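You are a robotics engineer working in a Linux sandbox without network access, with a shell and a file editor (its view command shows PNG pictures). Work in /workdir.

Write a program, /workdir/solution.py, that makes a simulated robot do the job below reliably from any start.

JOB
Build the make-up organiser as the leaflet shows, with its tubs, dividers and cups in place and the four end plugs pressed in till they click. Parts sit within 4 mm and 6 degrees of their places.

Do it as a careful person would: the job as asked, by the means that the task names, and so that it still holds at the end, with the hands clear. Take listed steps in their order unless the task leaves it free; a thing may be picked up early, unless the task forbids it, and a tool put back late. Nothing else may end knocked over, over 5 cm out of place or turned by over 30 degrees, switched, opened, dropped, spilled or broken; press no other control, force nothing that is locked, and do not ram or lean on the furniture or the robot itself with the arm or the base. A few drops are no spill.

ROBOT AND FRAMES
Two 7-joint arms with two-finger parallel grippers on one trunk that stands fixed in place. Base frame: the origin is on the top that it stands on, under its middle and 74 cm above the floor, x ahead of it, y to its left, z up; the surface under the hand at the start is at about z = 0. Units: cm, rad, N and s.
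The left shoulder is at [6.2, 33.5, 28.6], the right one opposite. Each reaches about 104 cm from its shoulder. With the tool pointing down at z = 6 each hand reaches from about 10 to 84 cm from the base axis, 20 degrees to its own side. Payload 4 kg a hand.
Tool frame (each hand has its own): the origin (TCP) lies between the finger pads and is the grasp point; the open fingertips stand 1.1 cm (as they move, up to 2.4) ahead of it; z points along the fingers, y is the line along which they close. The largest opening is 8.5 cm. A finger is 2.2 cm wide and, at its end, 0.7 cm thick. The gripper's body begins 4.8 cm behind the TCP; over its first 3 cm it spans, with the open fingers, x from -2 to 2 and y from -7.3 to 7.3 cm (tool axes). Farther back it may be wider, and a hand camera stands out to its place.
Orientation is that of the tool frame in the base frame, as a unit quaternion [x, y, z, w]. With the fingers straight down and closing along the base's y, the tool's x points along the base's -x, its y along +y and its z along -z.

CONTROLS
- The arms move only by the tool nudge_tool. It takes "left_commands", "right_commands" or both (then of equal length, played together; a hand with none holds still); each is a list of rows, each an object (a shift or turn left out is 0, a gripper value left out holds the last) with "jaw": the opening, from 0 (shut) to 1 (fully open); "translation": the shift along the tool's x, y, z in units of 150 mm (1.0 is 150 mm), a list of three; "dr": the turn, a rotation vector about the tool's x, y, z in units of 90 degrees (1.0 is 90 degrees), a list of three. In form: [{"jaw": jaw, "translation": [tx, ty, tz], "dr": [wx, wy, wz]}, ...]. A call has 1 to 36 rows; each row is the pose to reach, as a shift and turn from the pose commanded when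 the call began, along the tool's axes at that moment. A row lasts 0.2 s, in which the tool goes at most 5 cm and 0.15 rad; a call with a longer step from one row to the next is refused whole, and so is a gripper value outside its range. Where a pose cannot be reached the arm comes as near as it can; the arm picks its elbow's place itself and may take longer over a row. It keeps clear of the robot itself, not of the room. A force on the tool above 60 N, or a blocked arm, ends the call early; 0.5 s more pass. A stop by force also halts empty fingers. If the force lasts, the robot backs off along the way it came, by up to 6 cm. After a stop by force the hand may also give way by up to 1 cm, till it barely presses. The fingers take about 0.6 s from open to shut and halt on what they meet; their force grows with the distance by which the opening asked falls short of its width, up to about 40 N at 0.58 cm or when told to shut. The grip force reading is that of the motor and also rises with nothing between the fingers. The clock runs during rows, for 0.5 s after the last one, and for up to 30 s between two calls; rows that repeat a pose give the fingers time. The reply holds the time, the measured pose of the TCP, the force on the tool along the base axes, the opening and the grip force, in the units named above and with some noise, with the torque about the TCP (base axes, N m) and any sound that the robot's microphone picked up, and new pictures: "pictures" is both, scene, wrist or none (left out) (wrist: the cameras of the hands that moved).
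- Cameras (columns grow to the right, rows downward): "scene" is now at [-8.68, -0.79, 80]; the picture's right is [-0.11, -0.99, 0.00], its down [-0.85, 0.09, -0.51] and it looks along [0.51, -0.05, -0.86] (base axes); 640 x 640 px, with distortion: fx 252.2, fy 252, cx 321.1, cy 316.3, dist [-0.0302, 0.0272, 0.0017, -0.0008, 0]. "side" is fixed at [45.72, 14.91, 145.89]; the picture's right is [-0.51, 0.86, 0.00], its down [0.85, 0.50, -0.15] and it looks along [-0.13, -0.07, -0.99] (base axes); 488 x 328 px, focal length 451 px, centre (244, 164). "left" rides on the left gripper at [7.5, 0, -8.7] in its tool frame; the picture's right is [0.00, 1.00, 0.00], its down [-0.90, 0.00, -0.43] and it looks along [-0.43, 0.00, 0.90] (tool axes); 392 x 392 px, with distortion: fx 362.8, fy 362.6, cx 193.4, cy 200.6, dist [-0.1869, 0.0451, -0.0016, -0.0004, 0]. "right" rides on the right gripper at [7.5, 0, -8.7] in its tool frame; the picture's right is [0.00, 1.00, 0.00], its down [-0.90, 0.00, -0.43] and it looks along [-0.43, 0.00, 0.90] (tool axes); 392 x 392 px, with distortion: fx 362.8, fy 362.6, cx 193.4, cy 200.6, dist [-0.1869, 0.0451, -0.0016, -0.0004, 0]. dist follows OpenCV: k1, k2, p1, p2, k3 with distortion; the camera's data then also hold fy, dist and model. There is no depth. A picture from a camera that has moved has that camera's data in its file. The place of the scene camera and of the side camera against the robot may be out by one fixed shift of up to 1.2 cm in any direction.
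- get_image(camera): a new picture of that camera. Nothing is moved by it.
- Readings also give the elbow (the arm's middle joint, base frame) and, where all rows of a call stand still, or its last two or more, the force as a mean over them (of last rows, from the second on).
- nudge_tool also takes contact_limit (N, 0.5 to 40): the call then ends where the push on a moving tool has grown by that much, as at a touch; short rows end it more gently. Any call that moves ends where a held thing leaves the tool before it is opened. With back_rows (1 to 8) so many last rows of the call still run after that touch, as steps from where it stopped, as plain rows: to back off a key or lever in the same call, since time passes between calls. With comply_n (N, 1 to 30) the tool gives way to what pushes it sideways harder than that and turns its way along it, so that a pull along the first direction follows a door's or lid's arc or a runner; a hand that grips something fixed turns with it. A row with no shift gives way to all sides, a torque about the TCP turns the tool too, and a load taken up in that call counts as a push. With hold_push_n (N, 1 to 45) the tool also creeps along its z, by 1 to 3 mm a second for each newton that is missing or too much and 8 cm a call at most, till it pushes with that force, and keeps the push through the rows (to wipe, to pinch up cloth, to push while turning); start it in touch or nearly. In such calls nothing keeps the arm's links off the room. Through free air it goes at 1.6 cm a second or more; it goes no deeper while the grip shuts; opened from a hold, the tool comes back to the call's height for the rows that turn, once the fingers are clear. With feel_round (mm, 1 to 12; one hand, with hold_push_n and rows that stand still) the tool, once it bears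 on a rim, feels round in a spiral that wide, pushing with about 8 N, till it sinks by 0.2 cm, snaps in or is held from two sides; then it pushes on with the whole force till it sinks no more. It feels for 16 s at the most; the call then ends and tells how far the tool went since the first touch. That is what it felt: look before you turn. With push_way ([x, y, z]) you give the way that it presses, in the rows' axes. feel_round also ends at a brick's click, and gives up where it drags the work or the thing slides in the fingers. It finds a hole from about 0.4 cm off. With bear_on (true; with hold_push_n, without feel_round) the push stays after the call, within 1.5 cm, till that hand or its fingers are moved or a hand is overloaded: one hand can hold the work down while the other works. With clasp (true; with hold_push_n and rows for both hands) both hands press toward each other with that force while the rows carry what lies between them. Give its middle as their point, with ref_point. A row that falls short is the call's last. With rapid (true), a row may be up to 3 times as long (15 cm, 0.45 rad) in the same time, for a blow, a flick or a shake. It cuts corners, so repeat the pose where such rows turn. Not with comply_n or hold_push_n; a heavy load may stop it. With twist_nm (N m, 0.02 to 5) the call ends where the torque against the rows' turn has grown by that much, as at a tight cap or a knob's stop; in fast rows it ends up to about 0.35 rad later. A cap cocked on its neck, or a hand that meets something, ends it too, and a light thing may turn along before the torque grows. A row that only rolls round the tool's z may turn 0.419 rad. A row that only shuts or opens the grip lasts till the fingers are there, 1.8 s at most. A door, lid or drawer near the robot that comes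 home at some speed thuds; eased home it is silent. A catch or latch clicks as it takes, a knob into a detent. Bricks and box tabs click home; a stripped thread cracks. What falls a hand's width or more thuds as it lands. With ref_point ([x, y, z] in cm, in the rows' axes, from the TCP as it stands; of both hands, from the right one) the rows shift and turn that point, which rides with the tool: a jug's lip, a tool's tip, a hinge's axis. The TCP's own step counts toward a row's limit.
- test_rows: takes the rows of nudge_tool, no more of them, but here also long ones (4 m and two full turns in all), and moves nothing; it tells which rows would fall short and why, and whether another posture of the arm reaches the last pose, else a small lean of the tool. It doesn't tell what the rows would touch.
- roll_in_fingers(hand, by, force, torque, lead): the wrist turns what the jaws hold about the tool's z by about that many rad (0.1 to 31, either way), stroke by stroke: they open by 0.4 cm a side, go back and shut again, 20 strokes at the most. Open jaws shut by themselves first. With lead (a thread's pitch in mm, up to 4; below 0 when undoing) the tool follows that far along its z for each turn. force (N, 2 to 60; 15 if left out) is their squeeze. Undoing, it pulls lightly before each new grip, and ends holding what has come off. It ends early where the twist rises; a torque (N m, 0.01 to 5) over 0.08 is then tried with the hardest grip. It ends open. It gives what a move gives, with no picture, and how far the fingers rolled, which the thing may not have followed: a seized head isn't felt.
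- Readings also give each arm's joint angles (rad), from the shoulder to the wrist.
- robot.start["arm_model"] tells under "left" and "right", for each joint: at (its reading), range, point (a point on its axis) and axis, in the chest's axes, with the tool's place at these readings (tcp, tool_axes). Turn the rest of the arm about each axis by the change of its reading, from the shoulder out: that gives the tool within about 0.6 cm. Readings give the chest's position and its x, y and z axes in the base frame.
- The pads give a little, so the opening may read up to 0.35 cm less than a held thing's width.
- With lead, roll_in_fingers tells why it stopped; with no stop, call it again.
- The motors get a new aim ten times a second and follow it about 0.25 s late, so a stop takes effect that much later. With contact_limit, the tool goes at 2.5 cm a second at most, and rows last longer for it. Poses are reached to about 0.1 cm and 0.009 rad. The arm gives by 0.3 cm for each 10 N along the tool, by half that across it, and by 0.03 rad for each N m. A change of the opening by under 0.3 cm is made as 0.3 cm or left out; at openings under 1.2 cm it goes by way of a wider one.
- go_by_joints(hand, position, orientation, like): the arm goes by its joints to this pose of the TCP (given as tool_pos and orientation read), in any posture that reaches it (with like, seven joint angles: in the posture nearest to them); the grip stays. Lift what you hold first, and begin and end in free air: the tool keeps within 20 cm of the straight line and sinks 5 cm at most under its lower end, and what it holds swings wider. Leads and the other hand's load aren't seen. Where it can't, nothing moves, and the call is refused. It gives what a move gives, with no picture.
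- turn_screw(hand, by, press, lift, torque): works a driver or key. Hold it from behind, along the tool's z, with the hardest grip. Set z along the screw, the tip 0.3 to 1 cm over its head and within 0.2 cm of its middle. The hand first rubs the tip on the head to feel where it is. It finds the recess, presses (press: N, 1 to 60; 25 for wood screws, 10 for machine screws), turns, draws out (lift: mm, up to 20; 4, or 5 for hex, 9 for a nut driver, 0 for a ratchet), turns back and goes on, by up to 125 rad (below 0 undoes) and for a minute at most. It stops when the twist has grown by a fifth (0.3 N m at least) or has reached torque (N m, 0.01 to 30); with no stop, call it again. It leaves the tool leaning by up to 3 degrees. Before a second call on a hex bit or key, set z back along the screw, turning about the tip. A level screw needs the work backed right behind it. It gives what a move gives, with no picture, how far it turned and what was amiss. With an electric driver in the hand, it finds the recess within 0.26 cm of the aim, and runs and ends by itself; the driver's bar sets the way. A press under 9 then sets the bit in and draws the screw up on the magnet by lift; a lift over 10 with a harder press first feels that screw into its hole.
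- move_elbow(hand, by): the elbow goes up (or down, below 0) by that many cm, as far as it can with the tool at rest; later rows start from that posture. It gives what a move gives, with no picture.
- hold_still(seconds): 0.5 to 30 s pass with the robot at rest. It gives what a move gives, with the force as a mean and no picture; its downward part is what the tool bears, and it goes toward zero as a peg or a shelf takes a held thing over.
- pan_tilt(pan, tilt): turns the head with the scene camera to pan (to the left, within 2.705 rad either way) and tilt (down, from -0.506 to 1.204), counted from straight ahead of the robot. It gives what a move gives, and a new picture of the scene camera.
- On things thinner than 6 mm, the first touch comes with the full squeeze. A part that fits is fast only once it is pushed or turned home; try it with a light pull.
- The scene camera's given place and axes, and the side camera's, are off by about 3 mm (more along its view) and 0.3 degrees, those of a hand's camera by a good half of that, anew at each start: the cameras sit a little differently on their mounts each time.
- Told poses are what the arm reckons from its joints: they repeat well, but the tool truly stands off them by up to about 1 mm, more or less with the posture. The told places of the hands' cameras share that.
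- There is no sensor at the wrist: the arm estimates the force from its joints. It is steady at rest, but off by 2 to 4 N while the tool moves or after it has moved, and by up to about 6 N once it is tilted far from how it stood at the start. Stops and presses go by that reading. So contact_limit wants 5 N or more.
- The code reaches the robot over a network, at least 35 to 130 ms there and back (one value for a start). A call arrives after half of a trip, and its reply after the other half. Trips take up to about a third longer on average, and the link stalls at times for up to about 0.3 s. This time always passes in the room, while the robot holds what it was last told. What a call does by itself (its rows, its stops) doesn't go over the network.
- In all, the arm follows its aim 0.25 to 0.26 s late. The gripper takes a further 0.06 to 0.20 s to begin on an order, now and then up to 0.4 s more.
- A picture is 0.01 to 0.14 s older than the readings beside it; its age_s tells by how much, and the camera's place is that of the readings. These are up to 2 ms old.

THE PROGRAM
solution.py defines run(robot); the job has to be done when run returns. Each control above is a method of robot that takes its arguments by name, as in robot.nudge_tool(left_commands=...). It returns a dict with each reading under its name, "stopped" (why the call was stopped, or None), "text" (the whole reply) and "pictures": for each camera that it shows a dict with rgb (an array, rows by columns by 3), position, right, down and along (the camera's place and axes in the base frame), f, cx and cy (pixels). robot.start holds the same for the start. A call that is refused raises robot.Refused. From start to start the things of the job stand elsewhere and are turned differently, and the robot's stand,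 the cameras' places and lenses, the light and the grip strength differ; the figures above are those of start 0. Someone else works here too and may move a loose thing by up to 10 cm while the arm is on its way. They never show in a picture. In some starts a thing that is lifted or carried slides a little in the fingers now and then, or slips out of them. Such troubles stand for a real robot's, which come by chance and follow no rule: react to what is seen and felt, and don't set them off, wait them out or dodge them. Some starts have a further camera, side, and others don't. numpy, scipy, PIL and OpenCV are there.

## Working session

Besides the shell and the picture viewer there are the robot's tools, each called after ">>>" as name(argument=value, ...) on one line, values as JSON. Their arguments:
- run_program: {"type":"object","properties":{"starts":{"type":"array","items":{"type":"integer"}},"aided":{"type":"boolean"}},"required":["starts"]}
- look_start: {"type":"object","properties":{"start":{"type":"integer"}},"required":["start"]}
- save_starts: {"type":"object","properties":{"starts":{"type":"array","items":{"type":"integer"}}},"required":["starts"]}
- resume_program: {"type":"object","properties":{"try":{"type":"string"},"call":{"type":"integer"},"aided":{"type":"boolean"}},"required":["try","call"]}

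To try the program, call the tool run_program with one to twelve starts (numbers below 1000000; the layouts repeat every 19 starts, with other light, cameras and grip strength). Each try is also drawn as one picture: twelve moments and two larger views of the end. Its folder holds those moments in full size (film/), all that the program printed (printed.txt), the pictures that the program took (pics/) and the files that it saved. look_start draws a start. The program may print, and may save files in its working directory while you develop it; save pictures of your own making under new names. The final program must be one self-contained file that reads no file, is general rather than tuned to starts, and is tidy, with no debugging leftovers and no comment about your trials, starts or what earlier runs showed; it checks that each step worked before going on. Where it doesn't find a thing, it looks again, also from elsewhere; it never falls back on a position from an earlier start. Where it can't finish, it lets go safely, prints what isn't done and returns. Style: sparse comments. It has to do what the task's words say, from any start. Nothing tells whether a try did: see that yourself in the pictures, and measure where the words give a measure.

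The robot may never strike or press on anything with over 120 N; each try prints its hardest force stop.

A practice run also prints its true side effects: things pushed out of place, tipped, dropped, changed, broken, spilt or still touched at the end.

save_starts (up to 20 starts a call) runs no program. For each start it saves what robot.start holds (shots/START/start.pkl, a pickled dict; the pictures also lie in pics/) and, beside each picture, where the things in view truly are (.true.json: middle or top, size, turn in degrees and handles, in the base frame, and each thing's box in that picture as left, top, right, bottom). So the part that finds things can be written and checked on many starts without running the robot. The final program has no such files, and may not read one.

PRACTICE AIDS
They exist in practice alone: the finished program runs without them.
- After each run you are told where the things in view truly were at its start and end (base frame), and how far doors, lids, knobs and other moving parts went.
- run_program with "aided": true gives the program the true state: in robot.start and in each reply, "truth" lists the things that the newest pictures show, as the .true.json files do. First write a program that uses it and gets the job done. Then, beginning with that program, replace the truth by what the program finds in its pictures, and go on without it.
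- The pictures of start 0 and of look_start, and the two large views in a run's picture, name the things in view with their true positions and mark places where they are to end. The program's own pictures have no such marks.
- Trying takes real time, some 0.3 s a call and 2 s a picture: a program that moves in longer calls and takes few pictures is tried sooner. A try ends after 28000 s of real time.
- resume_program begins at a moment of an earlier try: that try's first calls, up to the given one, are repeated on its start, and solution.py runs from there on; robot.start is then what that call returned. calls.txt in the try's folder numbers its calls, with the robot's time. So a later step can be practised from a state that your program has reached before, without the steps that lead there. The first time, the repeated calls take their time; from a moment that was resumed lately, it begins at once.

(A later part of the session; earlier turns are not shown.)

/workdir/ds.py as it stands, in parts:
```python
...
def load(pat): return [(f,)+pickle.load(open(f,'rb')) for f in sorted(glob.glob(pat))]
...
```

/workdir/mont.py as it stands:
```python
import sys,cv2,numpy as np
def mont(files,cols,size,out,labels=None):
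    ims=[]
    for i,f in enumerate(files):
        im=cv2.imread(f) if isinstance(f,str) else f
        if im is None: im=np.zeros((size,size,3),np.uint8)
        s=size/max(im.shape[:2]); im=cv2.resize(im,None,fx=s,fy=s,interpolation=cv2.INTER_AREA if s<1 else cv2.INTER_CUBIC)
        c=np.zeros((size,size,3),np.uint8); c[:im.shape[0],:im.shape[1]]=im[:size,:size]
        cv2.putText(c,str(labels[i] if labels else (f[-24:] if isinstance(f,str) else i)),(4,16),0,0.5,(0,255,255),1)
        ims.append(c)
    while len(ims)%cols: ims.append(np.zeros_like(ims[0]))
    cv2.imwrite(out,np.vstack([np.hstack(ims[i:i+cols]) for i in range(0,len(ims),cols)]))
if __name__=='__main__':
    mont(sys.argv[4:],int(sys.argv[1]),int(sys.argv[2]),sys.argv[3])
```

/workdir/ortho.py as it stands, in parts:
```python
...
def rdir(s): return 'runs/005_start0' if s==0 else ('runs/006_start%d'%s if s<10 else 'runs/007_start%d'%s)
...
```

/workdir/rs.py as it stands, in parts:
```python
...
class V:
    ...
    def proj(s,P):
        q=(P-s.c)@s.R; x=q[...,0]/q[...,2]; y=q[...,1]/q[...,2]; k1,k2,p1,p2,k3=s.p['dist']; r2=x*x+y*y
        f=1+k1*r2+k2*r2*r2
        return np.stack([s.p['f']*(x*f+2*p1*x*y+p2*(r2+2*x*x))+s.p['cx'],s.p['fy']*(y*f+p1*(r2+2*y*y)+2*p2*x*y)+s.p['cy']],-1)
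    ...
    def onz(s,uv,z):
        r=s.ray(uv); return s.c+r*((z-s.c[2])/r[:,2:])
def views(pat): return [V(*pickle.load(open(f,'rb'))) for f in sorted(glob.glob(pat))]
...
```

View /workdir/v/a.png

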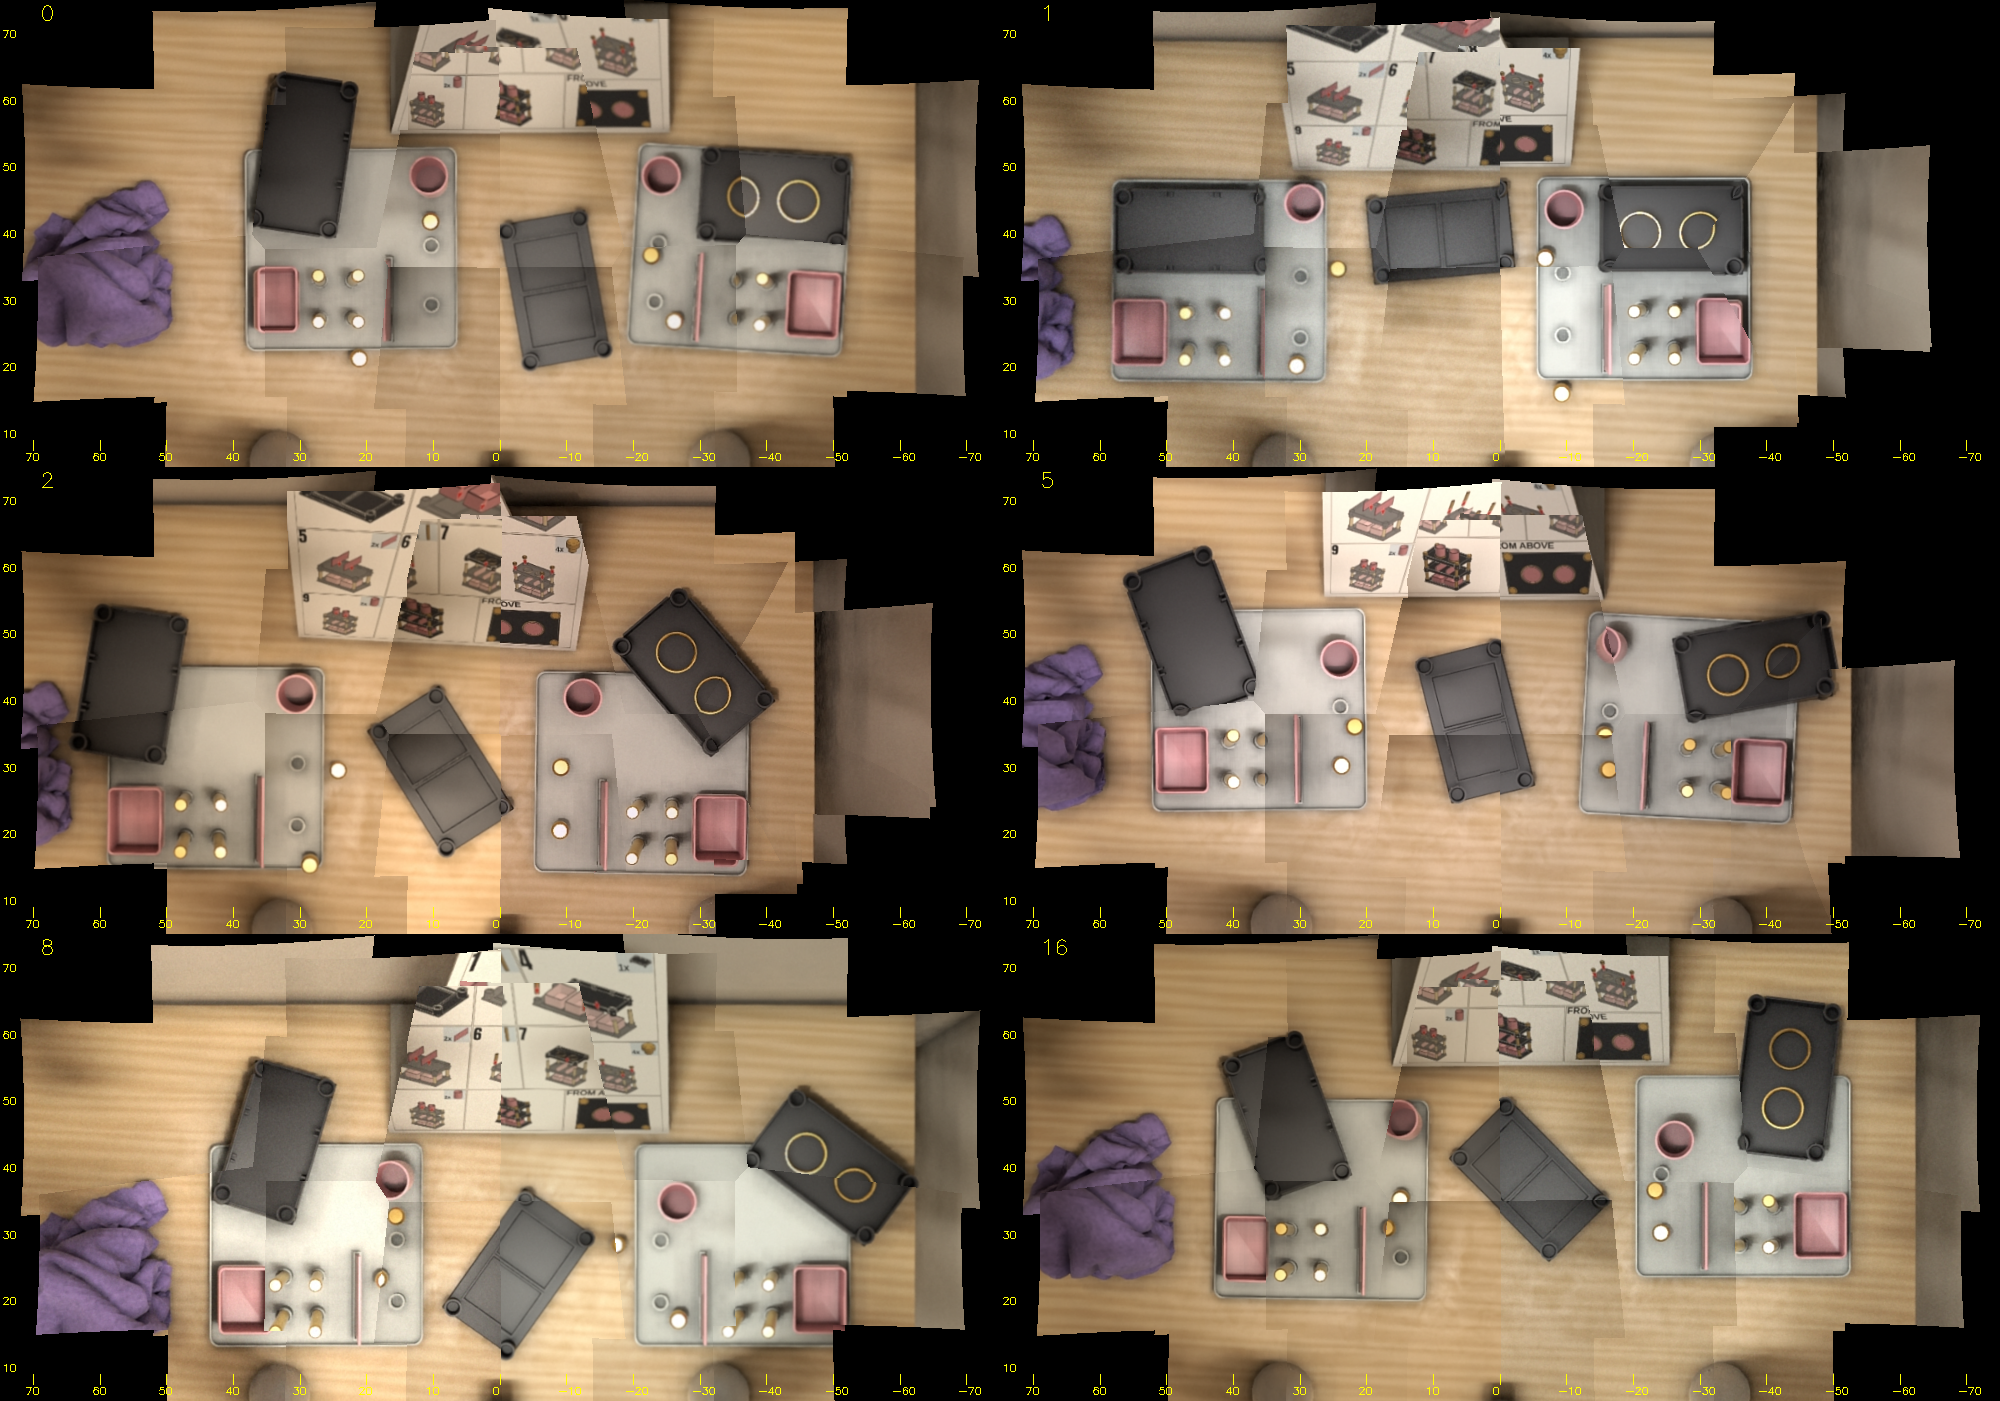

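```bash
cd /workdir; python3 - <<'EOF'
from ortho import *
ims=[];lab=[]
for s in (3,4,6,7,9,10,11,12,13,14,15,17,18):
    vs=views(rdir(s)+'/x*.pkl')
    for i in ((5,) if s%2 else (11,))+((3,) if s in(6,7,13,14,15,17,18) else ()): ims.append(vs[i].img[...,::-1].astype(np.uint8)); lab.append(f'{s}/{i}')
mont(ims,5,392,'v/a.png',lab)
EOF
```

```text
(no output)
```

View /workdir/v/a.png

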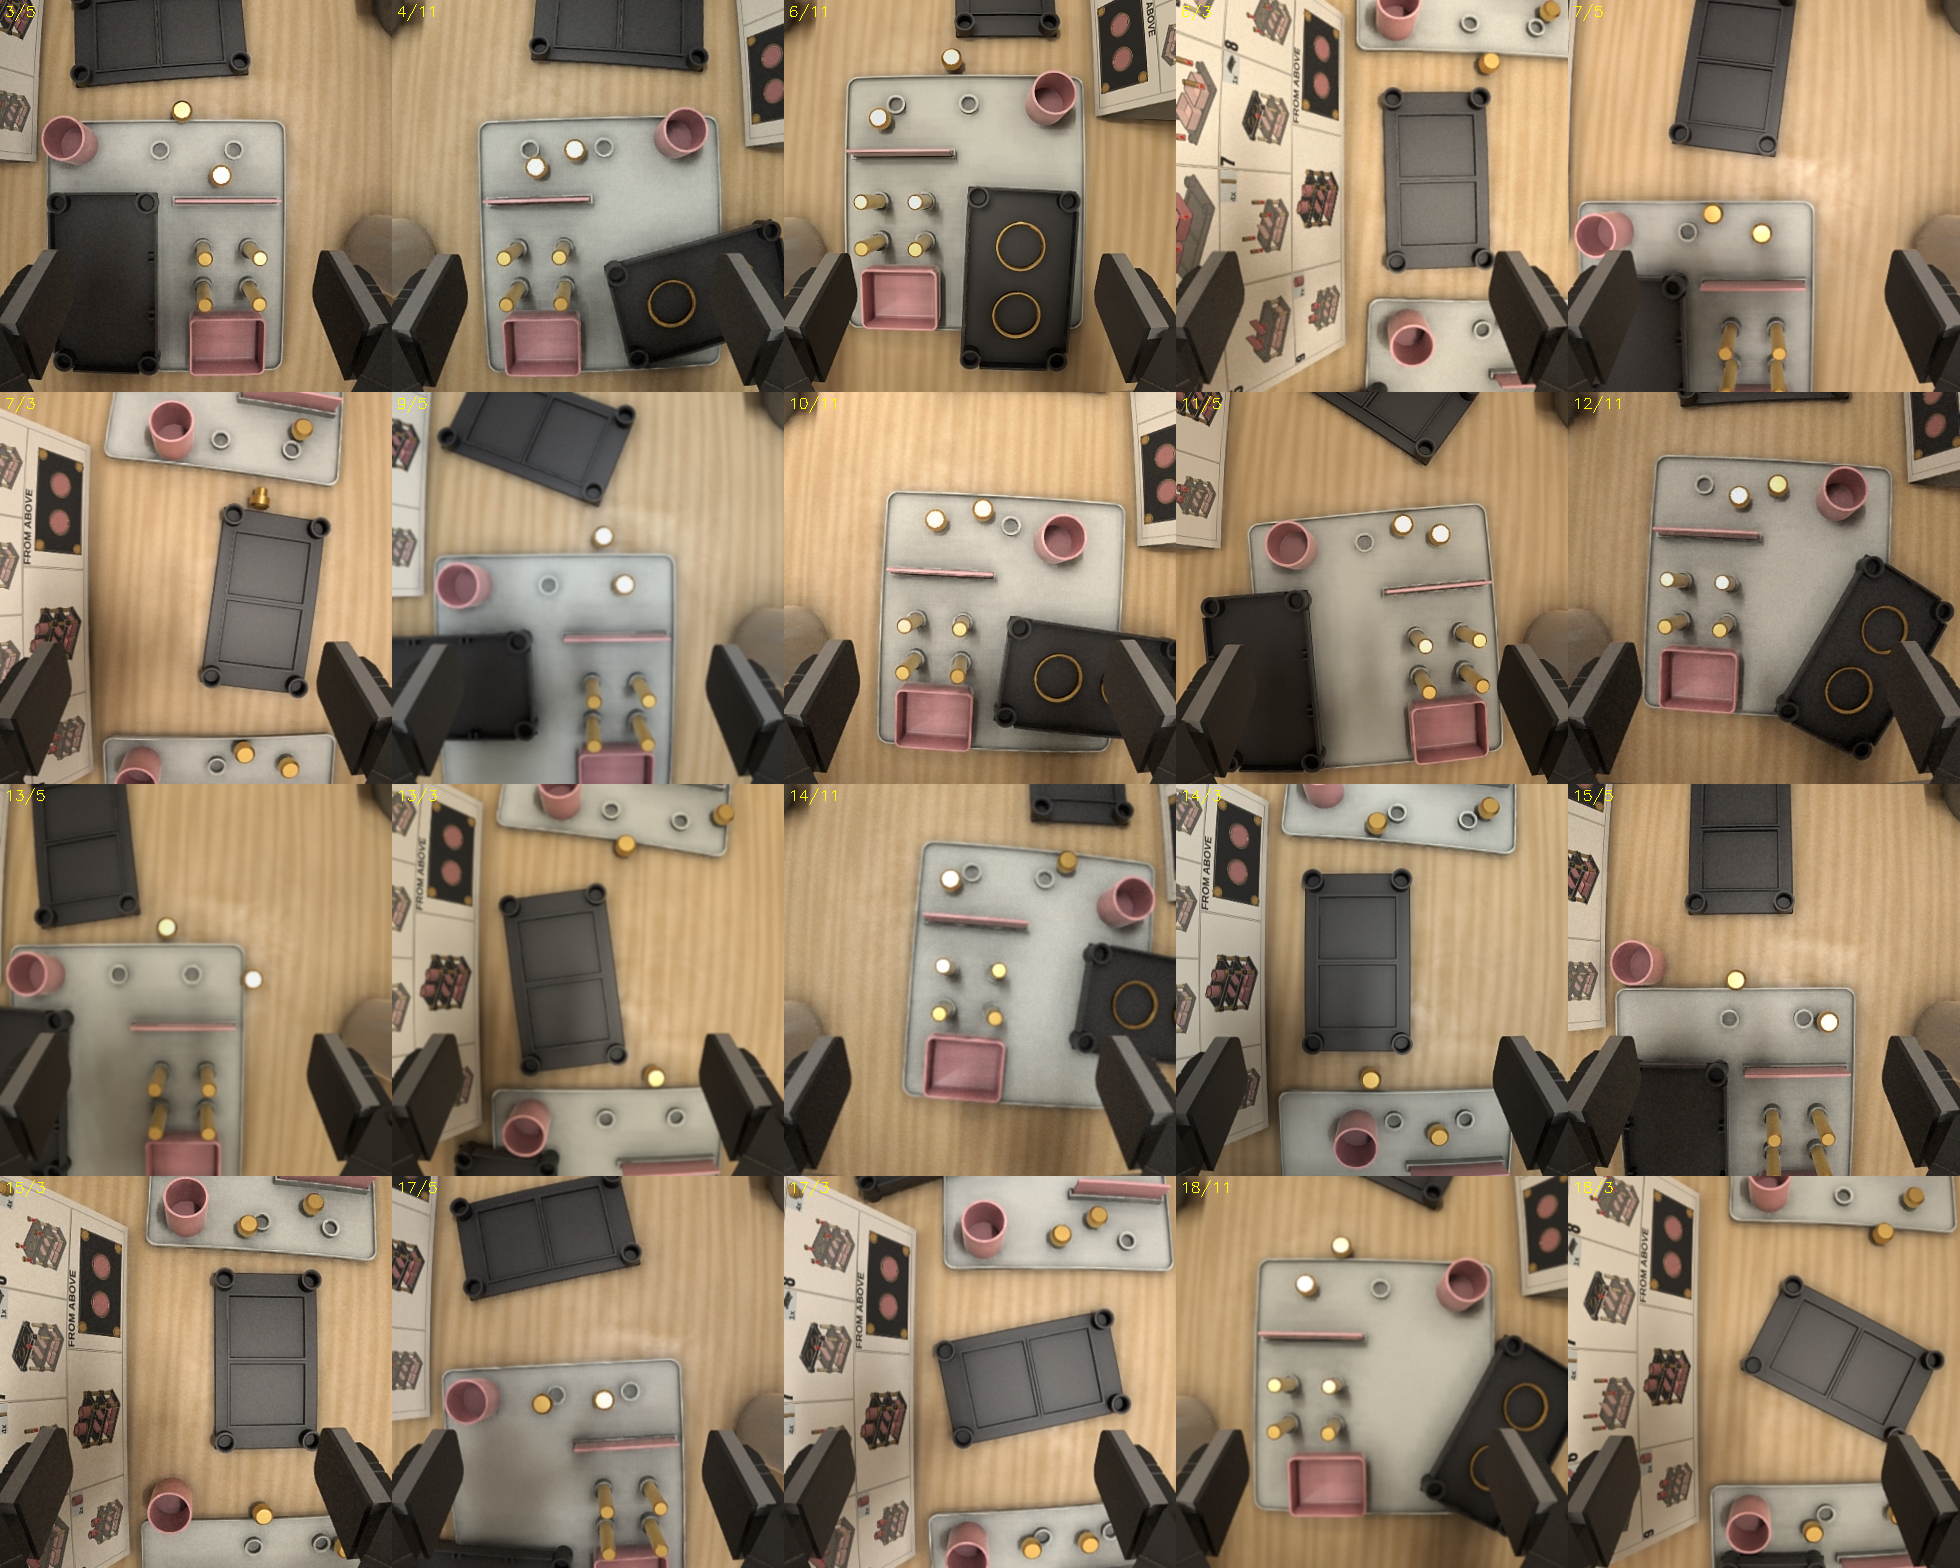

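```bash
cd /workdir; python3 - <<'EOF'
from ortho import *
vs=views(rdir(7)+'/x*.pkl')
d=pickle.load(open('shots/7/start.pkl','rb'))
P=vs[3].onz([[259,105]],1.0)[0]; print(P)
vs+= [V(d['pictures'][h],d,h) for h in('left','right')]
ims=[];lab=[]
for i,v in enumerate(vs):
    u=v.proj(P)
    if (u>10).all() and (u<380).all():
        ims.append(cv2.getRectSubPix(v.img,(80,80),tuple(u))[...,::-1].astype(np.uint8)); lab.append(i)
mont(ims,4,400,'v/a.png',lab)
EOF
```

```text
[33.863 -3.715  1.   ]
```

View /workdir/v/a.png

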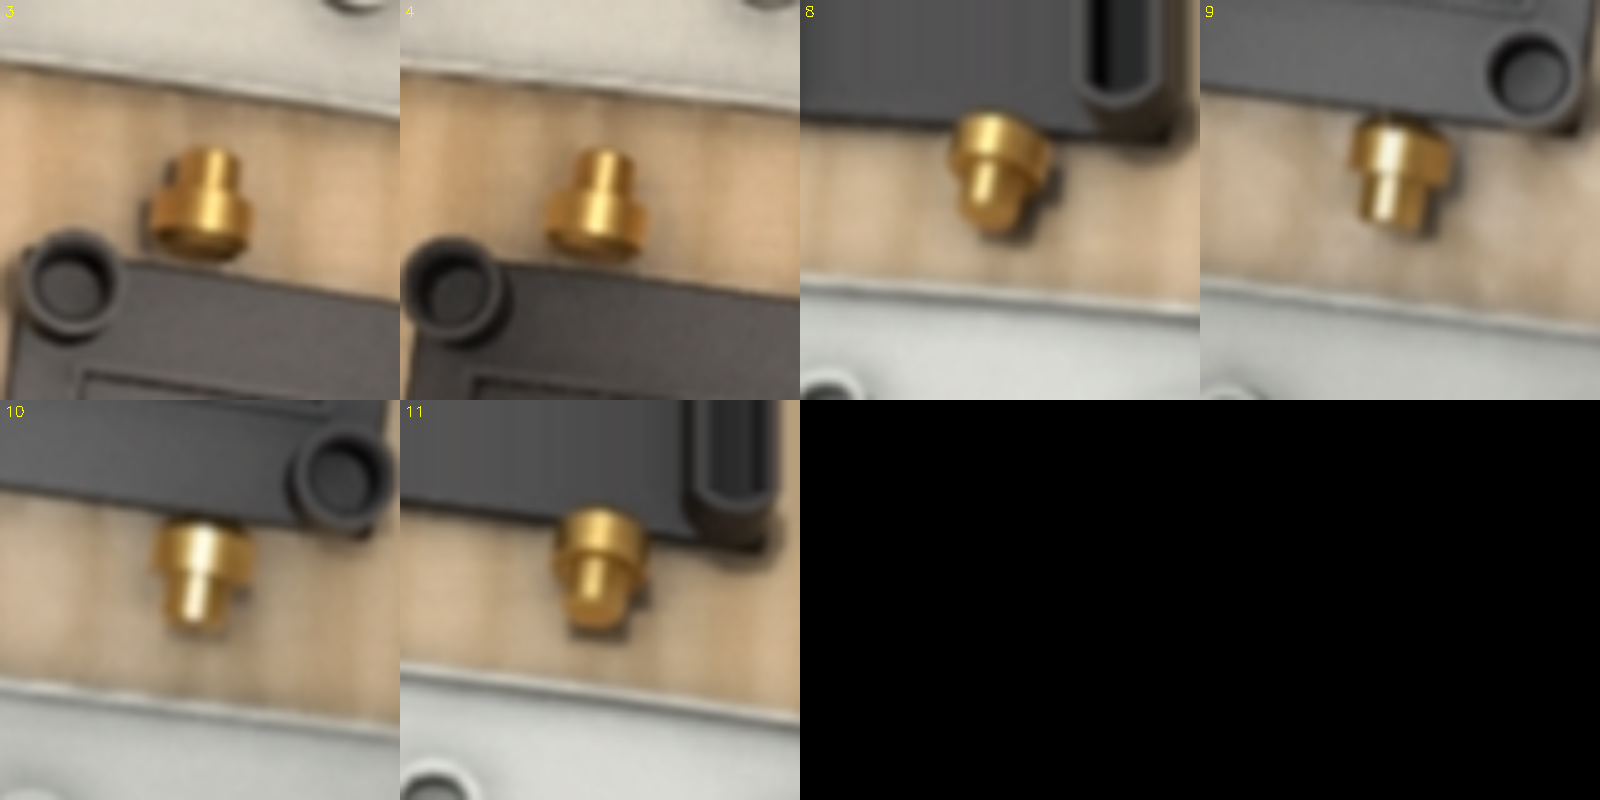

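```bash
cd /workdir; cat g1.py g2.py g3.py | cut -c1-260; ls runs/004_start0/*.pkl | xargs -n1 basename | tr '\n' ' '
```

```text
from rs import *
vs=views('runs/004_start0/x*_base.pkl')
def base(p):
    s=S(); s.box(-p['L'],p['L'],-p['W'],p['W'],0,p['H'])
    s.rect(-p['L'],p['L'],-p['W'],p['W'],p['H'],24,14,.2)
    s.rect(-p['L'],p['L'],-p['W'],p['W'],0,24,14,.2)
    for a in(1,-1):
        for b in(1,-1):
            x,y=a*p['sx'],b*p['sy']; s.tube(x,y,p['ri'],p['ro'],p['H'],p['sh']); s.ring(x,y,p['ro'],p['sh']); s.ring(x,y,p['ri'],p['sh'])
        s.rect(a*p['f0'],a*p['f1'],-p['fy'],p['fy'],p['fh'],8,8) if a>0 else s.rect(a*p['f1'],a*p['f0'],-p['fy'],p['fy'],p['fh'],8,8)
    return s
v=vs[0]
import sys
par=dict(x=31.6,y=-8.3,z=0,yaw=np.radians(10),L=11,W=6.5,H=.6,sx=9.8,sy=5.35,ri=.85,ro=1.2,sh=2.6,f0=.35,f1=7.85,fy=4.65,fh=.9,**{f'm{k}':0. for k in range(6)})
M=[f'm{k}' for k in range(6)]; sg={**{k:.2 for k in M[:3]},**{k:.004 for k in M[3:]},'z':.1}
par=solve(vs,base,par,['x','y','yaw']+M,sg,voff=0,sched=(8,6,4,3))
par=solve(vs,base,par,['x','y','z','yaw','L','W','H','sx','sy','ri','ro','sh','f0','f1','fy','fh']+M,sg,voff=.04,sched=(4,3,3,2,2,2,1.5,1.5),out='v/a.png')
pickle.dump(par,open('g1.pkl','wb'))
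from rs import *
g1=pickle.load(open('g1.pkl','rb')); M={f'm{k}':g1[f'm{k}'] for k in range(6)}
D='runs/004_start0/'
def vv(*ns): return sum([views(D+f'x{n:02d}_*.pkl') for n in ns],[])
import sys
def plug(p):
    s=S(); s.tube(0,0,0,p['rs'],0.1,p['h1'],4); s.tube(0,0,0,p['rh'],p['h1']+.05,p['h2'],4); s.tube(0,0,0,p['rt'],p['h2'],p['h3'],0)
    s.ring(0,0,p['rs'],0.05); s.ring(0,0,p['rh'],p['h1']); s.ring(0,0,p['rh'],p['h2']); s.ring(0,0,p['rt'],p['h3'],32)
    return s
def cup(p):
    s=S(); s.tube(0,0,p['ri'],p['ro'],0,p['h'],10); s.ring(0,0,p['ro'],p['h'],48); s.ring(0,0,p['ri'],p['h'],48); s.ring(0,0,p['ro'],0,48); s.ring(0,0,p['ri'],p['fl'],48); return s
def posts(p):
    s=S()
    for k in range(4):
        x,y=p[f'x{k}'],p[f'y{k}']
        s.tube(x,y,0,p['r'],2.2,p['h']-p['c'],12); s.ring(x,y,p['rt'],p['h']); s.ring(x,y,p['r'],p['h']-p['c']); s.tube(x,y,p['hi'],p['ho'],.5,p['hh'],0); s.ring(x,y,p['ho'],p['hh'])
    return s
def tub(p):
    s=S(); a,b,t,h=p['a'],p['b'],p['t'],p['h']
    s.rect(-a,a,-b,b,h,12,12,.8); s.rect(-a+t,a-t,-b+t,b-t,h,12,12,.8); s.rect(-a,a,-b,b,0,12,12,.8); s.rect(-a+t,a-t,-b+t,b-t,p['fl'],12,12,.8)
    for g in(1,-1): s.box(g*a,g*(a-t),-b,b,0,h); s.box(-a,a,g*b,g*(b-t),0,h)
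    s.box(-a,a,-b,b,0,p['fl'])
    return s
def div(p):
    s=S(); a,b,h=p['a'],p['b'],p['h']; s.rect(-a,a,-b,b,h,2,20,.1); s.box(-a,a,-b,b,0,h)
    for g in(1,-1):
        for k in(1,-1): s.line([g*a,k*b,1.6],[g*a,k*b,h-.2],5)
    s.rect(-p['ha'],p['ha'],-p['hb'],p['hb'],p['hh'],2,12,.1)
    return s
if 'plug' in sys.argv:
    vs=vv(21,22,23,24,25); vs[0].set(np.array(list(M.values()))); c=vs[0].onz([[200,200]],3.2)[0]
    p=dict(x=c[0],y=c[1],z=.5,rs=.78,h1=1.2,rh=1.15,h2=2.4,rt=.9,h3=2.7,**M)
    p=solve(vs,plug,p,['x','y'],voff=0,sched=(8,5,3)); p=solve(vs,plug,p,'x y rs h1 rh h2 rt h3'.split(),voff=.03,sched=(4,3,3,2,2,1.5),out='v/a.png')
if 'cup' in sys.argv:
    vs=vv(21,22,23,24,25); p=dict(x=47.9,y=10.3,z=.5,ri=2.25,ro=2.5,h=6,fl=.3,**M)
    p=solve(vs,cup,p,'x y ri ro h fl'.split(),voff=.03,sched=(4,3,3,2,2,1.5))
    vs=vv(33,34,35,36,37,38,39); p=dict(x=0,y=0,z=0,r=.8,rt=.65,c=.15,h=9,hi=.9,ho=1.2,hh=1.8,x0=27.5,y0=22.1,x1=27.5,y1=26.9,x2=33.1,y2=22.2,x3=33.1,y3=27,**M)
    p=solve(vs,posts,p,'x0 y0 x1 y1 x2 y2 x3 y3 r rt c h ho hh'.split(),voff=.03,sched=(4,3,3,2,2,1.5),out='v/b.png')
    vs=vv(33,34,35,36); p=dict(x=30.2,y=33.6,z=.5,yaw=-np.pi/2,a=3.6,b=4.5,t=.3,h=4,fl=.3,**M)
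    p=solve(vs,tub,p,'x y yaw a b t h fl'.split(),voff=.03,sched=(4,3,3,2,2,1.5),out='v/c.png')
    vs=vv(35,36,37,38,39); p=dict(x=30.3,y=16.4,z=.5,yaw=-np.pi/2,a=.2,b=6.05,h=4.2,ha=.55,hb=6.4,hh=1.2,**M)
    p=solve(vs,div,p,'x y yaw a b h ha hb hh'.split(),voff=.03,sched=(4,3,3,2,2,1.5))
def shelf(p,ring):
    s=S(); L,W,t=p['L'],p['W'],p['t']; s.box(-L,L,-W,W,p['z0'],p['z1']); s.rect(-L,L,-W,W,p['z0'],16,10,.2)
    for a in(1,-1):
        s.box(-p['wx'],p['wx'],a*W,a*(W-t),p['z1'],p['wh']); s.box(a*L,a*(L-t),-p['wy'],p['wy'],p['z1'],p['wh'])
        s.rect(-p['wx'],p['wx'],*sorted((a*W,a*(W-t))),p['wh'],20,1); s.rect(*sorted((a*L,a*(L-t))),-p['wy'],p['wy'],p['wh'],1,12)
        s.line([-p['wx'],a*(W-t),p['z1']],[p['wx'],a*(W-t),p['z1']],12); s.line([a*(L-t),-p['wy'],p['z1']],[a*(L-t),p['wy'],p['z1']],8)
        for b in(1,-1):
            x,y=a*p['sx'],b*p['sy']; s.tube(x,y,p['ri'],p['ro'],0,p['sh']); s.ring(x,y,p['ro'],p['sh']); s.ring(x,y,p['ri'],p['sh']); s.ring(x,y,p['ro'],0)
            s.line([a*p['wx'],b*W,p['z1']+.2],[a*p['wx'],b*W,p['wh']],3); s.line([a*L,b*p['wy'],p['z1']+.2],[a*L,b*p['wy'],p['wh']],3)
            if not ring:
                for k in(1,-1):
                    xs=sorted((a*p['gx']+k*p['gi'],a*p['gx']+k*p['go'])); ys=sorted((b*p['gy'],b*(W-t)))
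                    s.box(*xs,*ys,p['z1'],p['gh']); s.rect(*xs,*ys,p['gh'],1,3)
        if ring:
            s.tube(a*p['cx'],0,p['ci'],p['co'],p['z1'],p['ch'],0); s.ring(a*p['cx'],0,p['ci'],p['ch'],40); s.ring(a*p['cx'],0,p['co'],p['ch'],40);s.ring(a*p['cx'],0,p['ci'],p['z1'],40); s.ring(a*p['cx'],0,p['co'],p['z1'],40)
    return s
if 'shelf' in sys.argv:
    q=dict(L=11,W=6.5,t=.3,z0=1.2,z1=1.7,wh=3.3,wx=8.4,wy=3.9,sx=9.8,sy=5.3,ri=.8,ro=1.25,sh=3.4)
    vs=vv(28,29,31,32,23,30,26,27,33,36); p=dict(x=51.6,y=29.5,z=.3,yaw=np.radians(-8),tx=0,ty=.025,gx=3.5,gi=.28,go=.58,gy=5.5,gh=3.2,**q,**M)
    f=lambda p:shelf(p,0)
    p=solve(vs,f,p,'x y z yaw tx ty'.split(),voff=0,sched=(8,5,3)); p=solve(vs,f,p,'x y z yaw tx ty L W t z0 z1 wh wx wy ri ro gx gi go gy gh'.split(),voff=.03,sched=(5,4,3,3,2,2,2,1.5),out='v/a.png')
    vs=vv(40,41,42,43,44); p=dict(x=45.4,y=-40.7,z=.5,yaw=np.radians(-94),cx=4.2,ci=2.65,co=2.95,ch=2.4,**q,**{k:0. for k in M})
    f=lambda p:shelf(p,1); sg={**{f'm{k}':.15 for k in range(3)},**{f'm{k}':.004 for k in range(3,6)}}
    p=solve(vs,f,p,'x y yaw cx'.split()+list(M),sg,voff=0,sched=(8,5,3)); p=solve(vs,f,p,'x y yaw L W t z0 z1 wh wx wy ri ro sh cx ci co ch'.split()+list(M),sg,voff=.03,sched=(5,4,3,3,2,2,2,1.5),out='v/b.png')
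from rs import *
from mont import mont
g1=pickle.load(open('g1.pkl','rb')); M={f'm{k}':g1[f'm{k}'] for k in range(6)}
D='runs/004_start0/'
def vv(*ns): return sum([views(D+f'x{n:02d}_*.pkl') for n in ns],[])
def fing(p,v):
    s=S(); g=v.gap/2+p['dg']; tip=p['tip']; x0,y0=p['x'],p['y']; w=p['w']
    for k in(1,-1):
        y=y0+k*g; yo=y+k*p['t']
        s.box(x0-w,x0+w,y,yo,tip-3.75,tip)
        s.line([x0-w+.3,y,tip],[x0+w-.3,y,tip],10)
        s.line([x0-w,y,tip-.4],[x0-w,y,tip-3.3],12)
        s.line([x0+w,y,tip-.4],[x0+w,y,tip-3.3],12)
        s.line([x0+w,yo,tip-.4],[x0+w,yo,tip-3.3],12)
        s.line([x0+w,y+k*.15,tip-p['c']],[x0+w,yo-k*.15,tip-p['c']],5)
    return s
allv=[]
for ns,tip in (((1,2,3,4,5,6,7,8,9,20,21,22),1.1),((16,),1.9),((17,),2.25),((18,),2.4),((19,),2.4)):
    vs=vv(*ns); p=dict(inhand=1,x=0.,y=0.,tip=tip,dg=0.,w=1.1,t=.7,c=0.,**M)
    p=solve(vs,fing,p,'x y tip'.split(),dict(x=.2,y=.2),voff=0,sched=(7,5,3),fing=False,quiet=True)
    p=solve(vs,fing,p,'x y tip dg t c'.split(),dict(x=.2,y=.2,t=.1),voff=0,sched=(4,3,2,2,1.5),fing=False,out=f'v/f{ns[0]}.png'); print(vs[0].gap)
v=vv(1)[0]; im=(255*(v.img[...,::-1]/255)**.6).astype(np.uint8)
a=cv2.imread('v/f1.png')[:640,:640]; b=cv2.imread('v/f17.png')[:800,:800]; c=cv2.imread('v/f19.png')[:800,:800]
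mont([im[240:392,0:152],a,b,c],2,700,'v/a.png')
x01_base.pkl x02_base.pkl x03_base.pkl x04_base.pkl x05_base.pkl x06_base.pkl x07_base.pkl x08_base.pkl x09_base.pkl x10_base.pkl x11_base.pkl x12_base.pkl x13_base.pkl x14_base.pkl x15_base.pkl x16_finger.pkl x17_finger.pkl x18_finger.pkl x19_finger.pkl x20_finger.pkl x21_plug.pkl x22_plug.pkl x23_plug.pkl x24_cup.pkl x25_cup.pkl x26_groo.pkl x27_groo.pkl x28_groo.pkl x29_groo.pkl x30_groo.pkl x31_groo.pkl x32_groo.pkl x33_tub.pkl x34_tub.pkl x35_post.pkl x36_post.pkl x37_div.pkl x38_div.pkl x39_div.pkl x40_ring.pkl x41_ring.pkl x42_ring.pkl x43_ring.pkl x44_ring.pkl x45_hand.pkl x46_hand.pkl x47_hand.pkl x48_hand.pkl 
```

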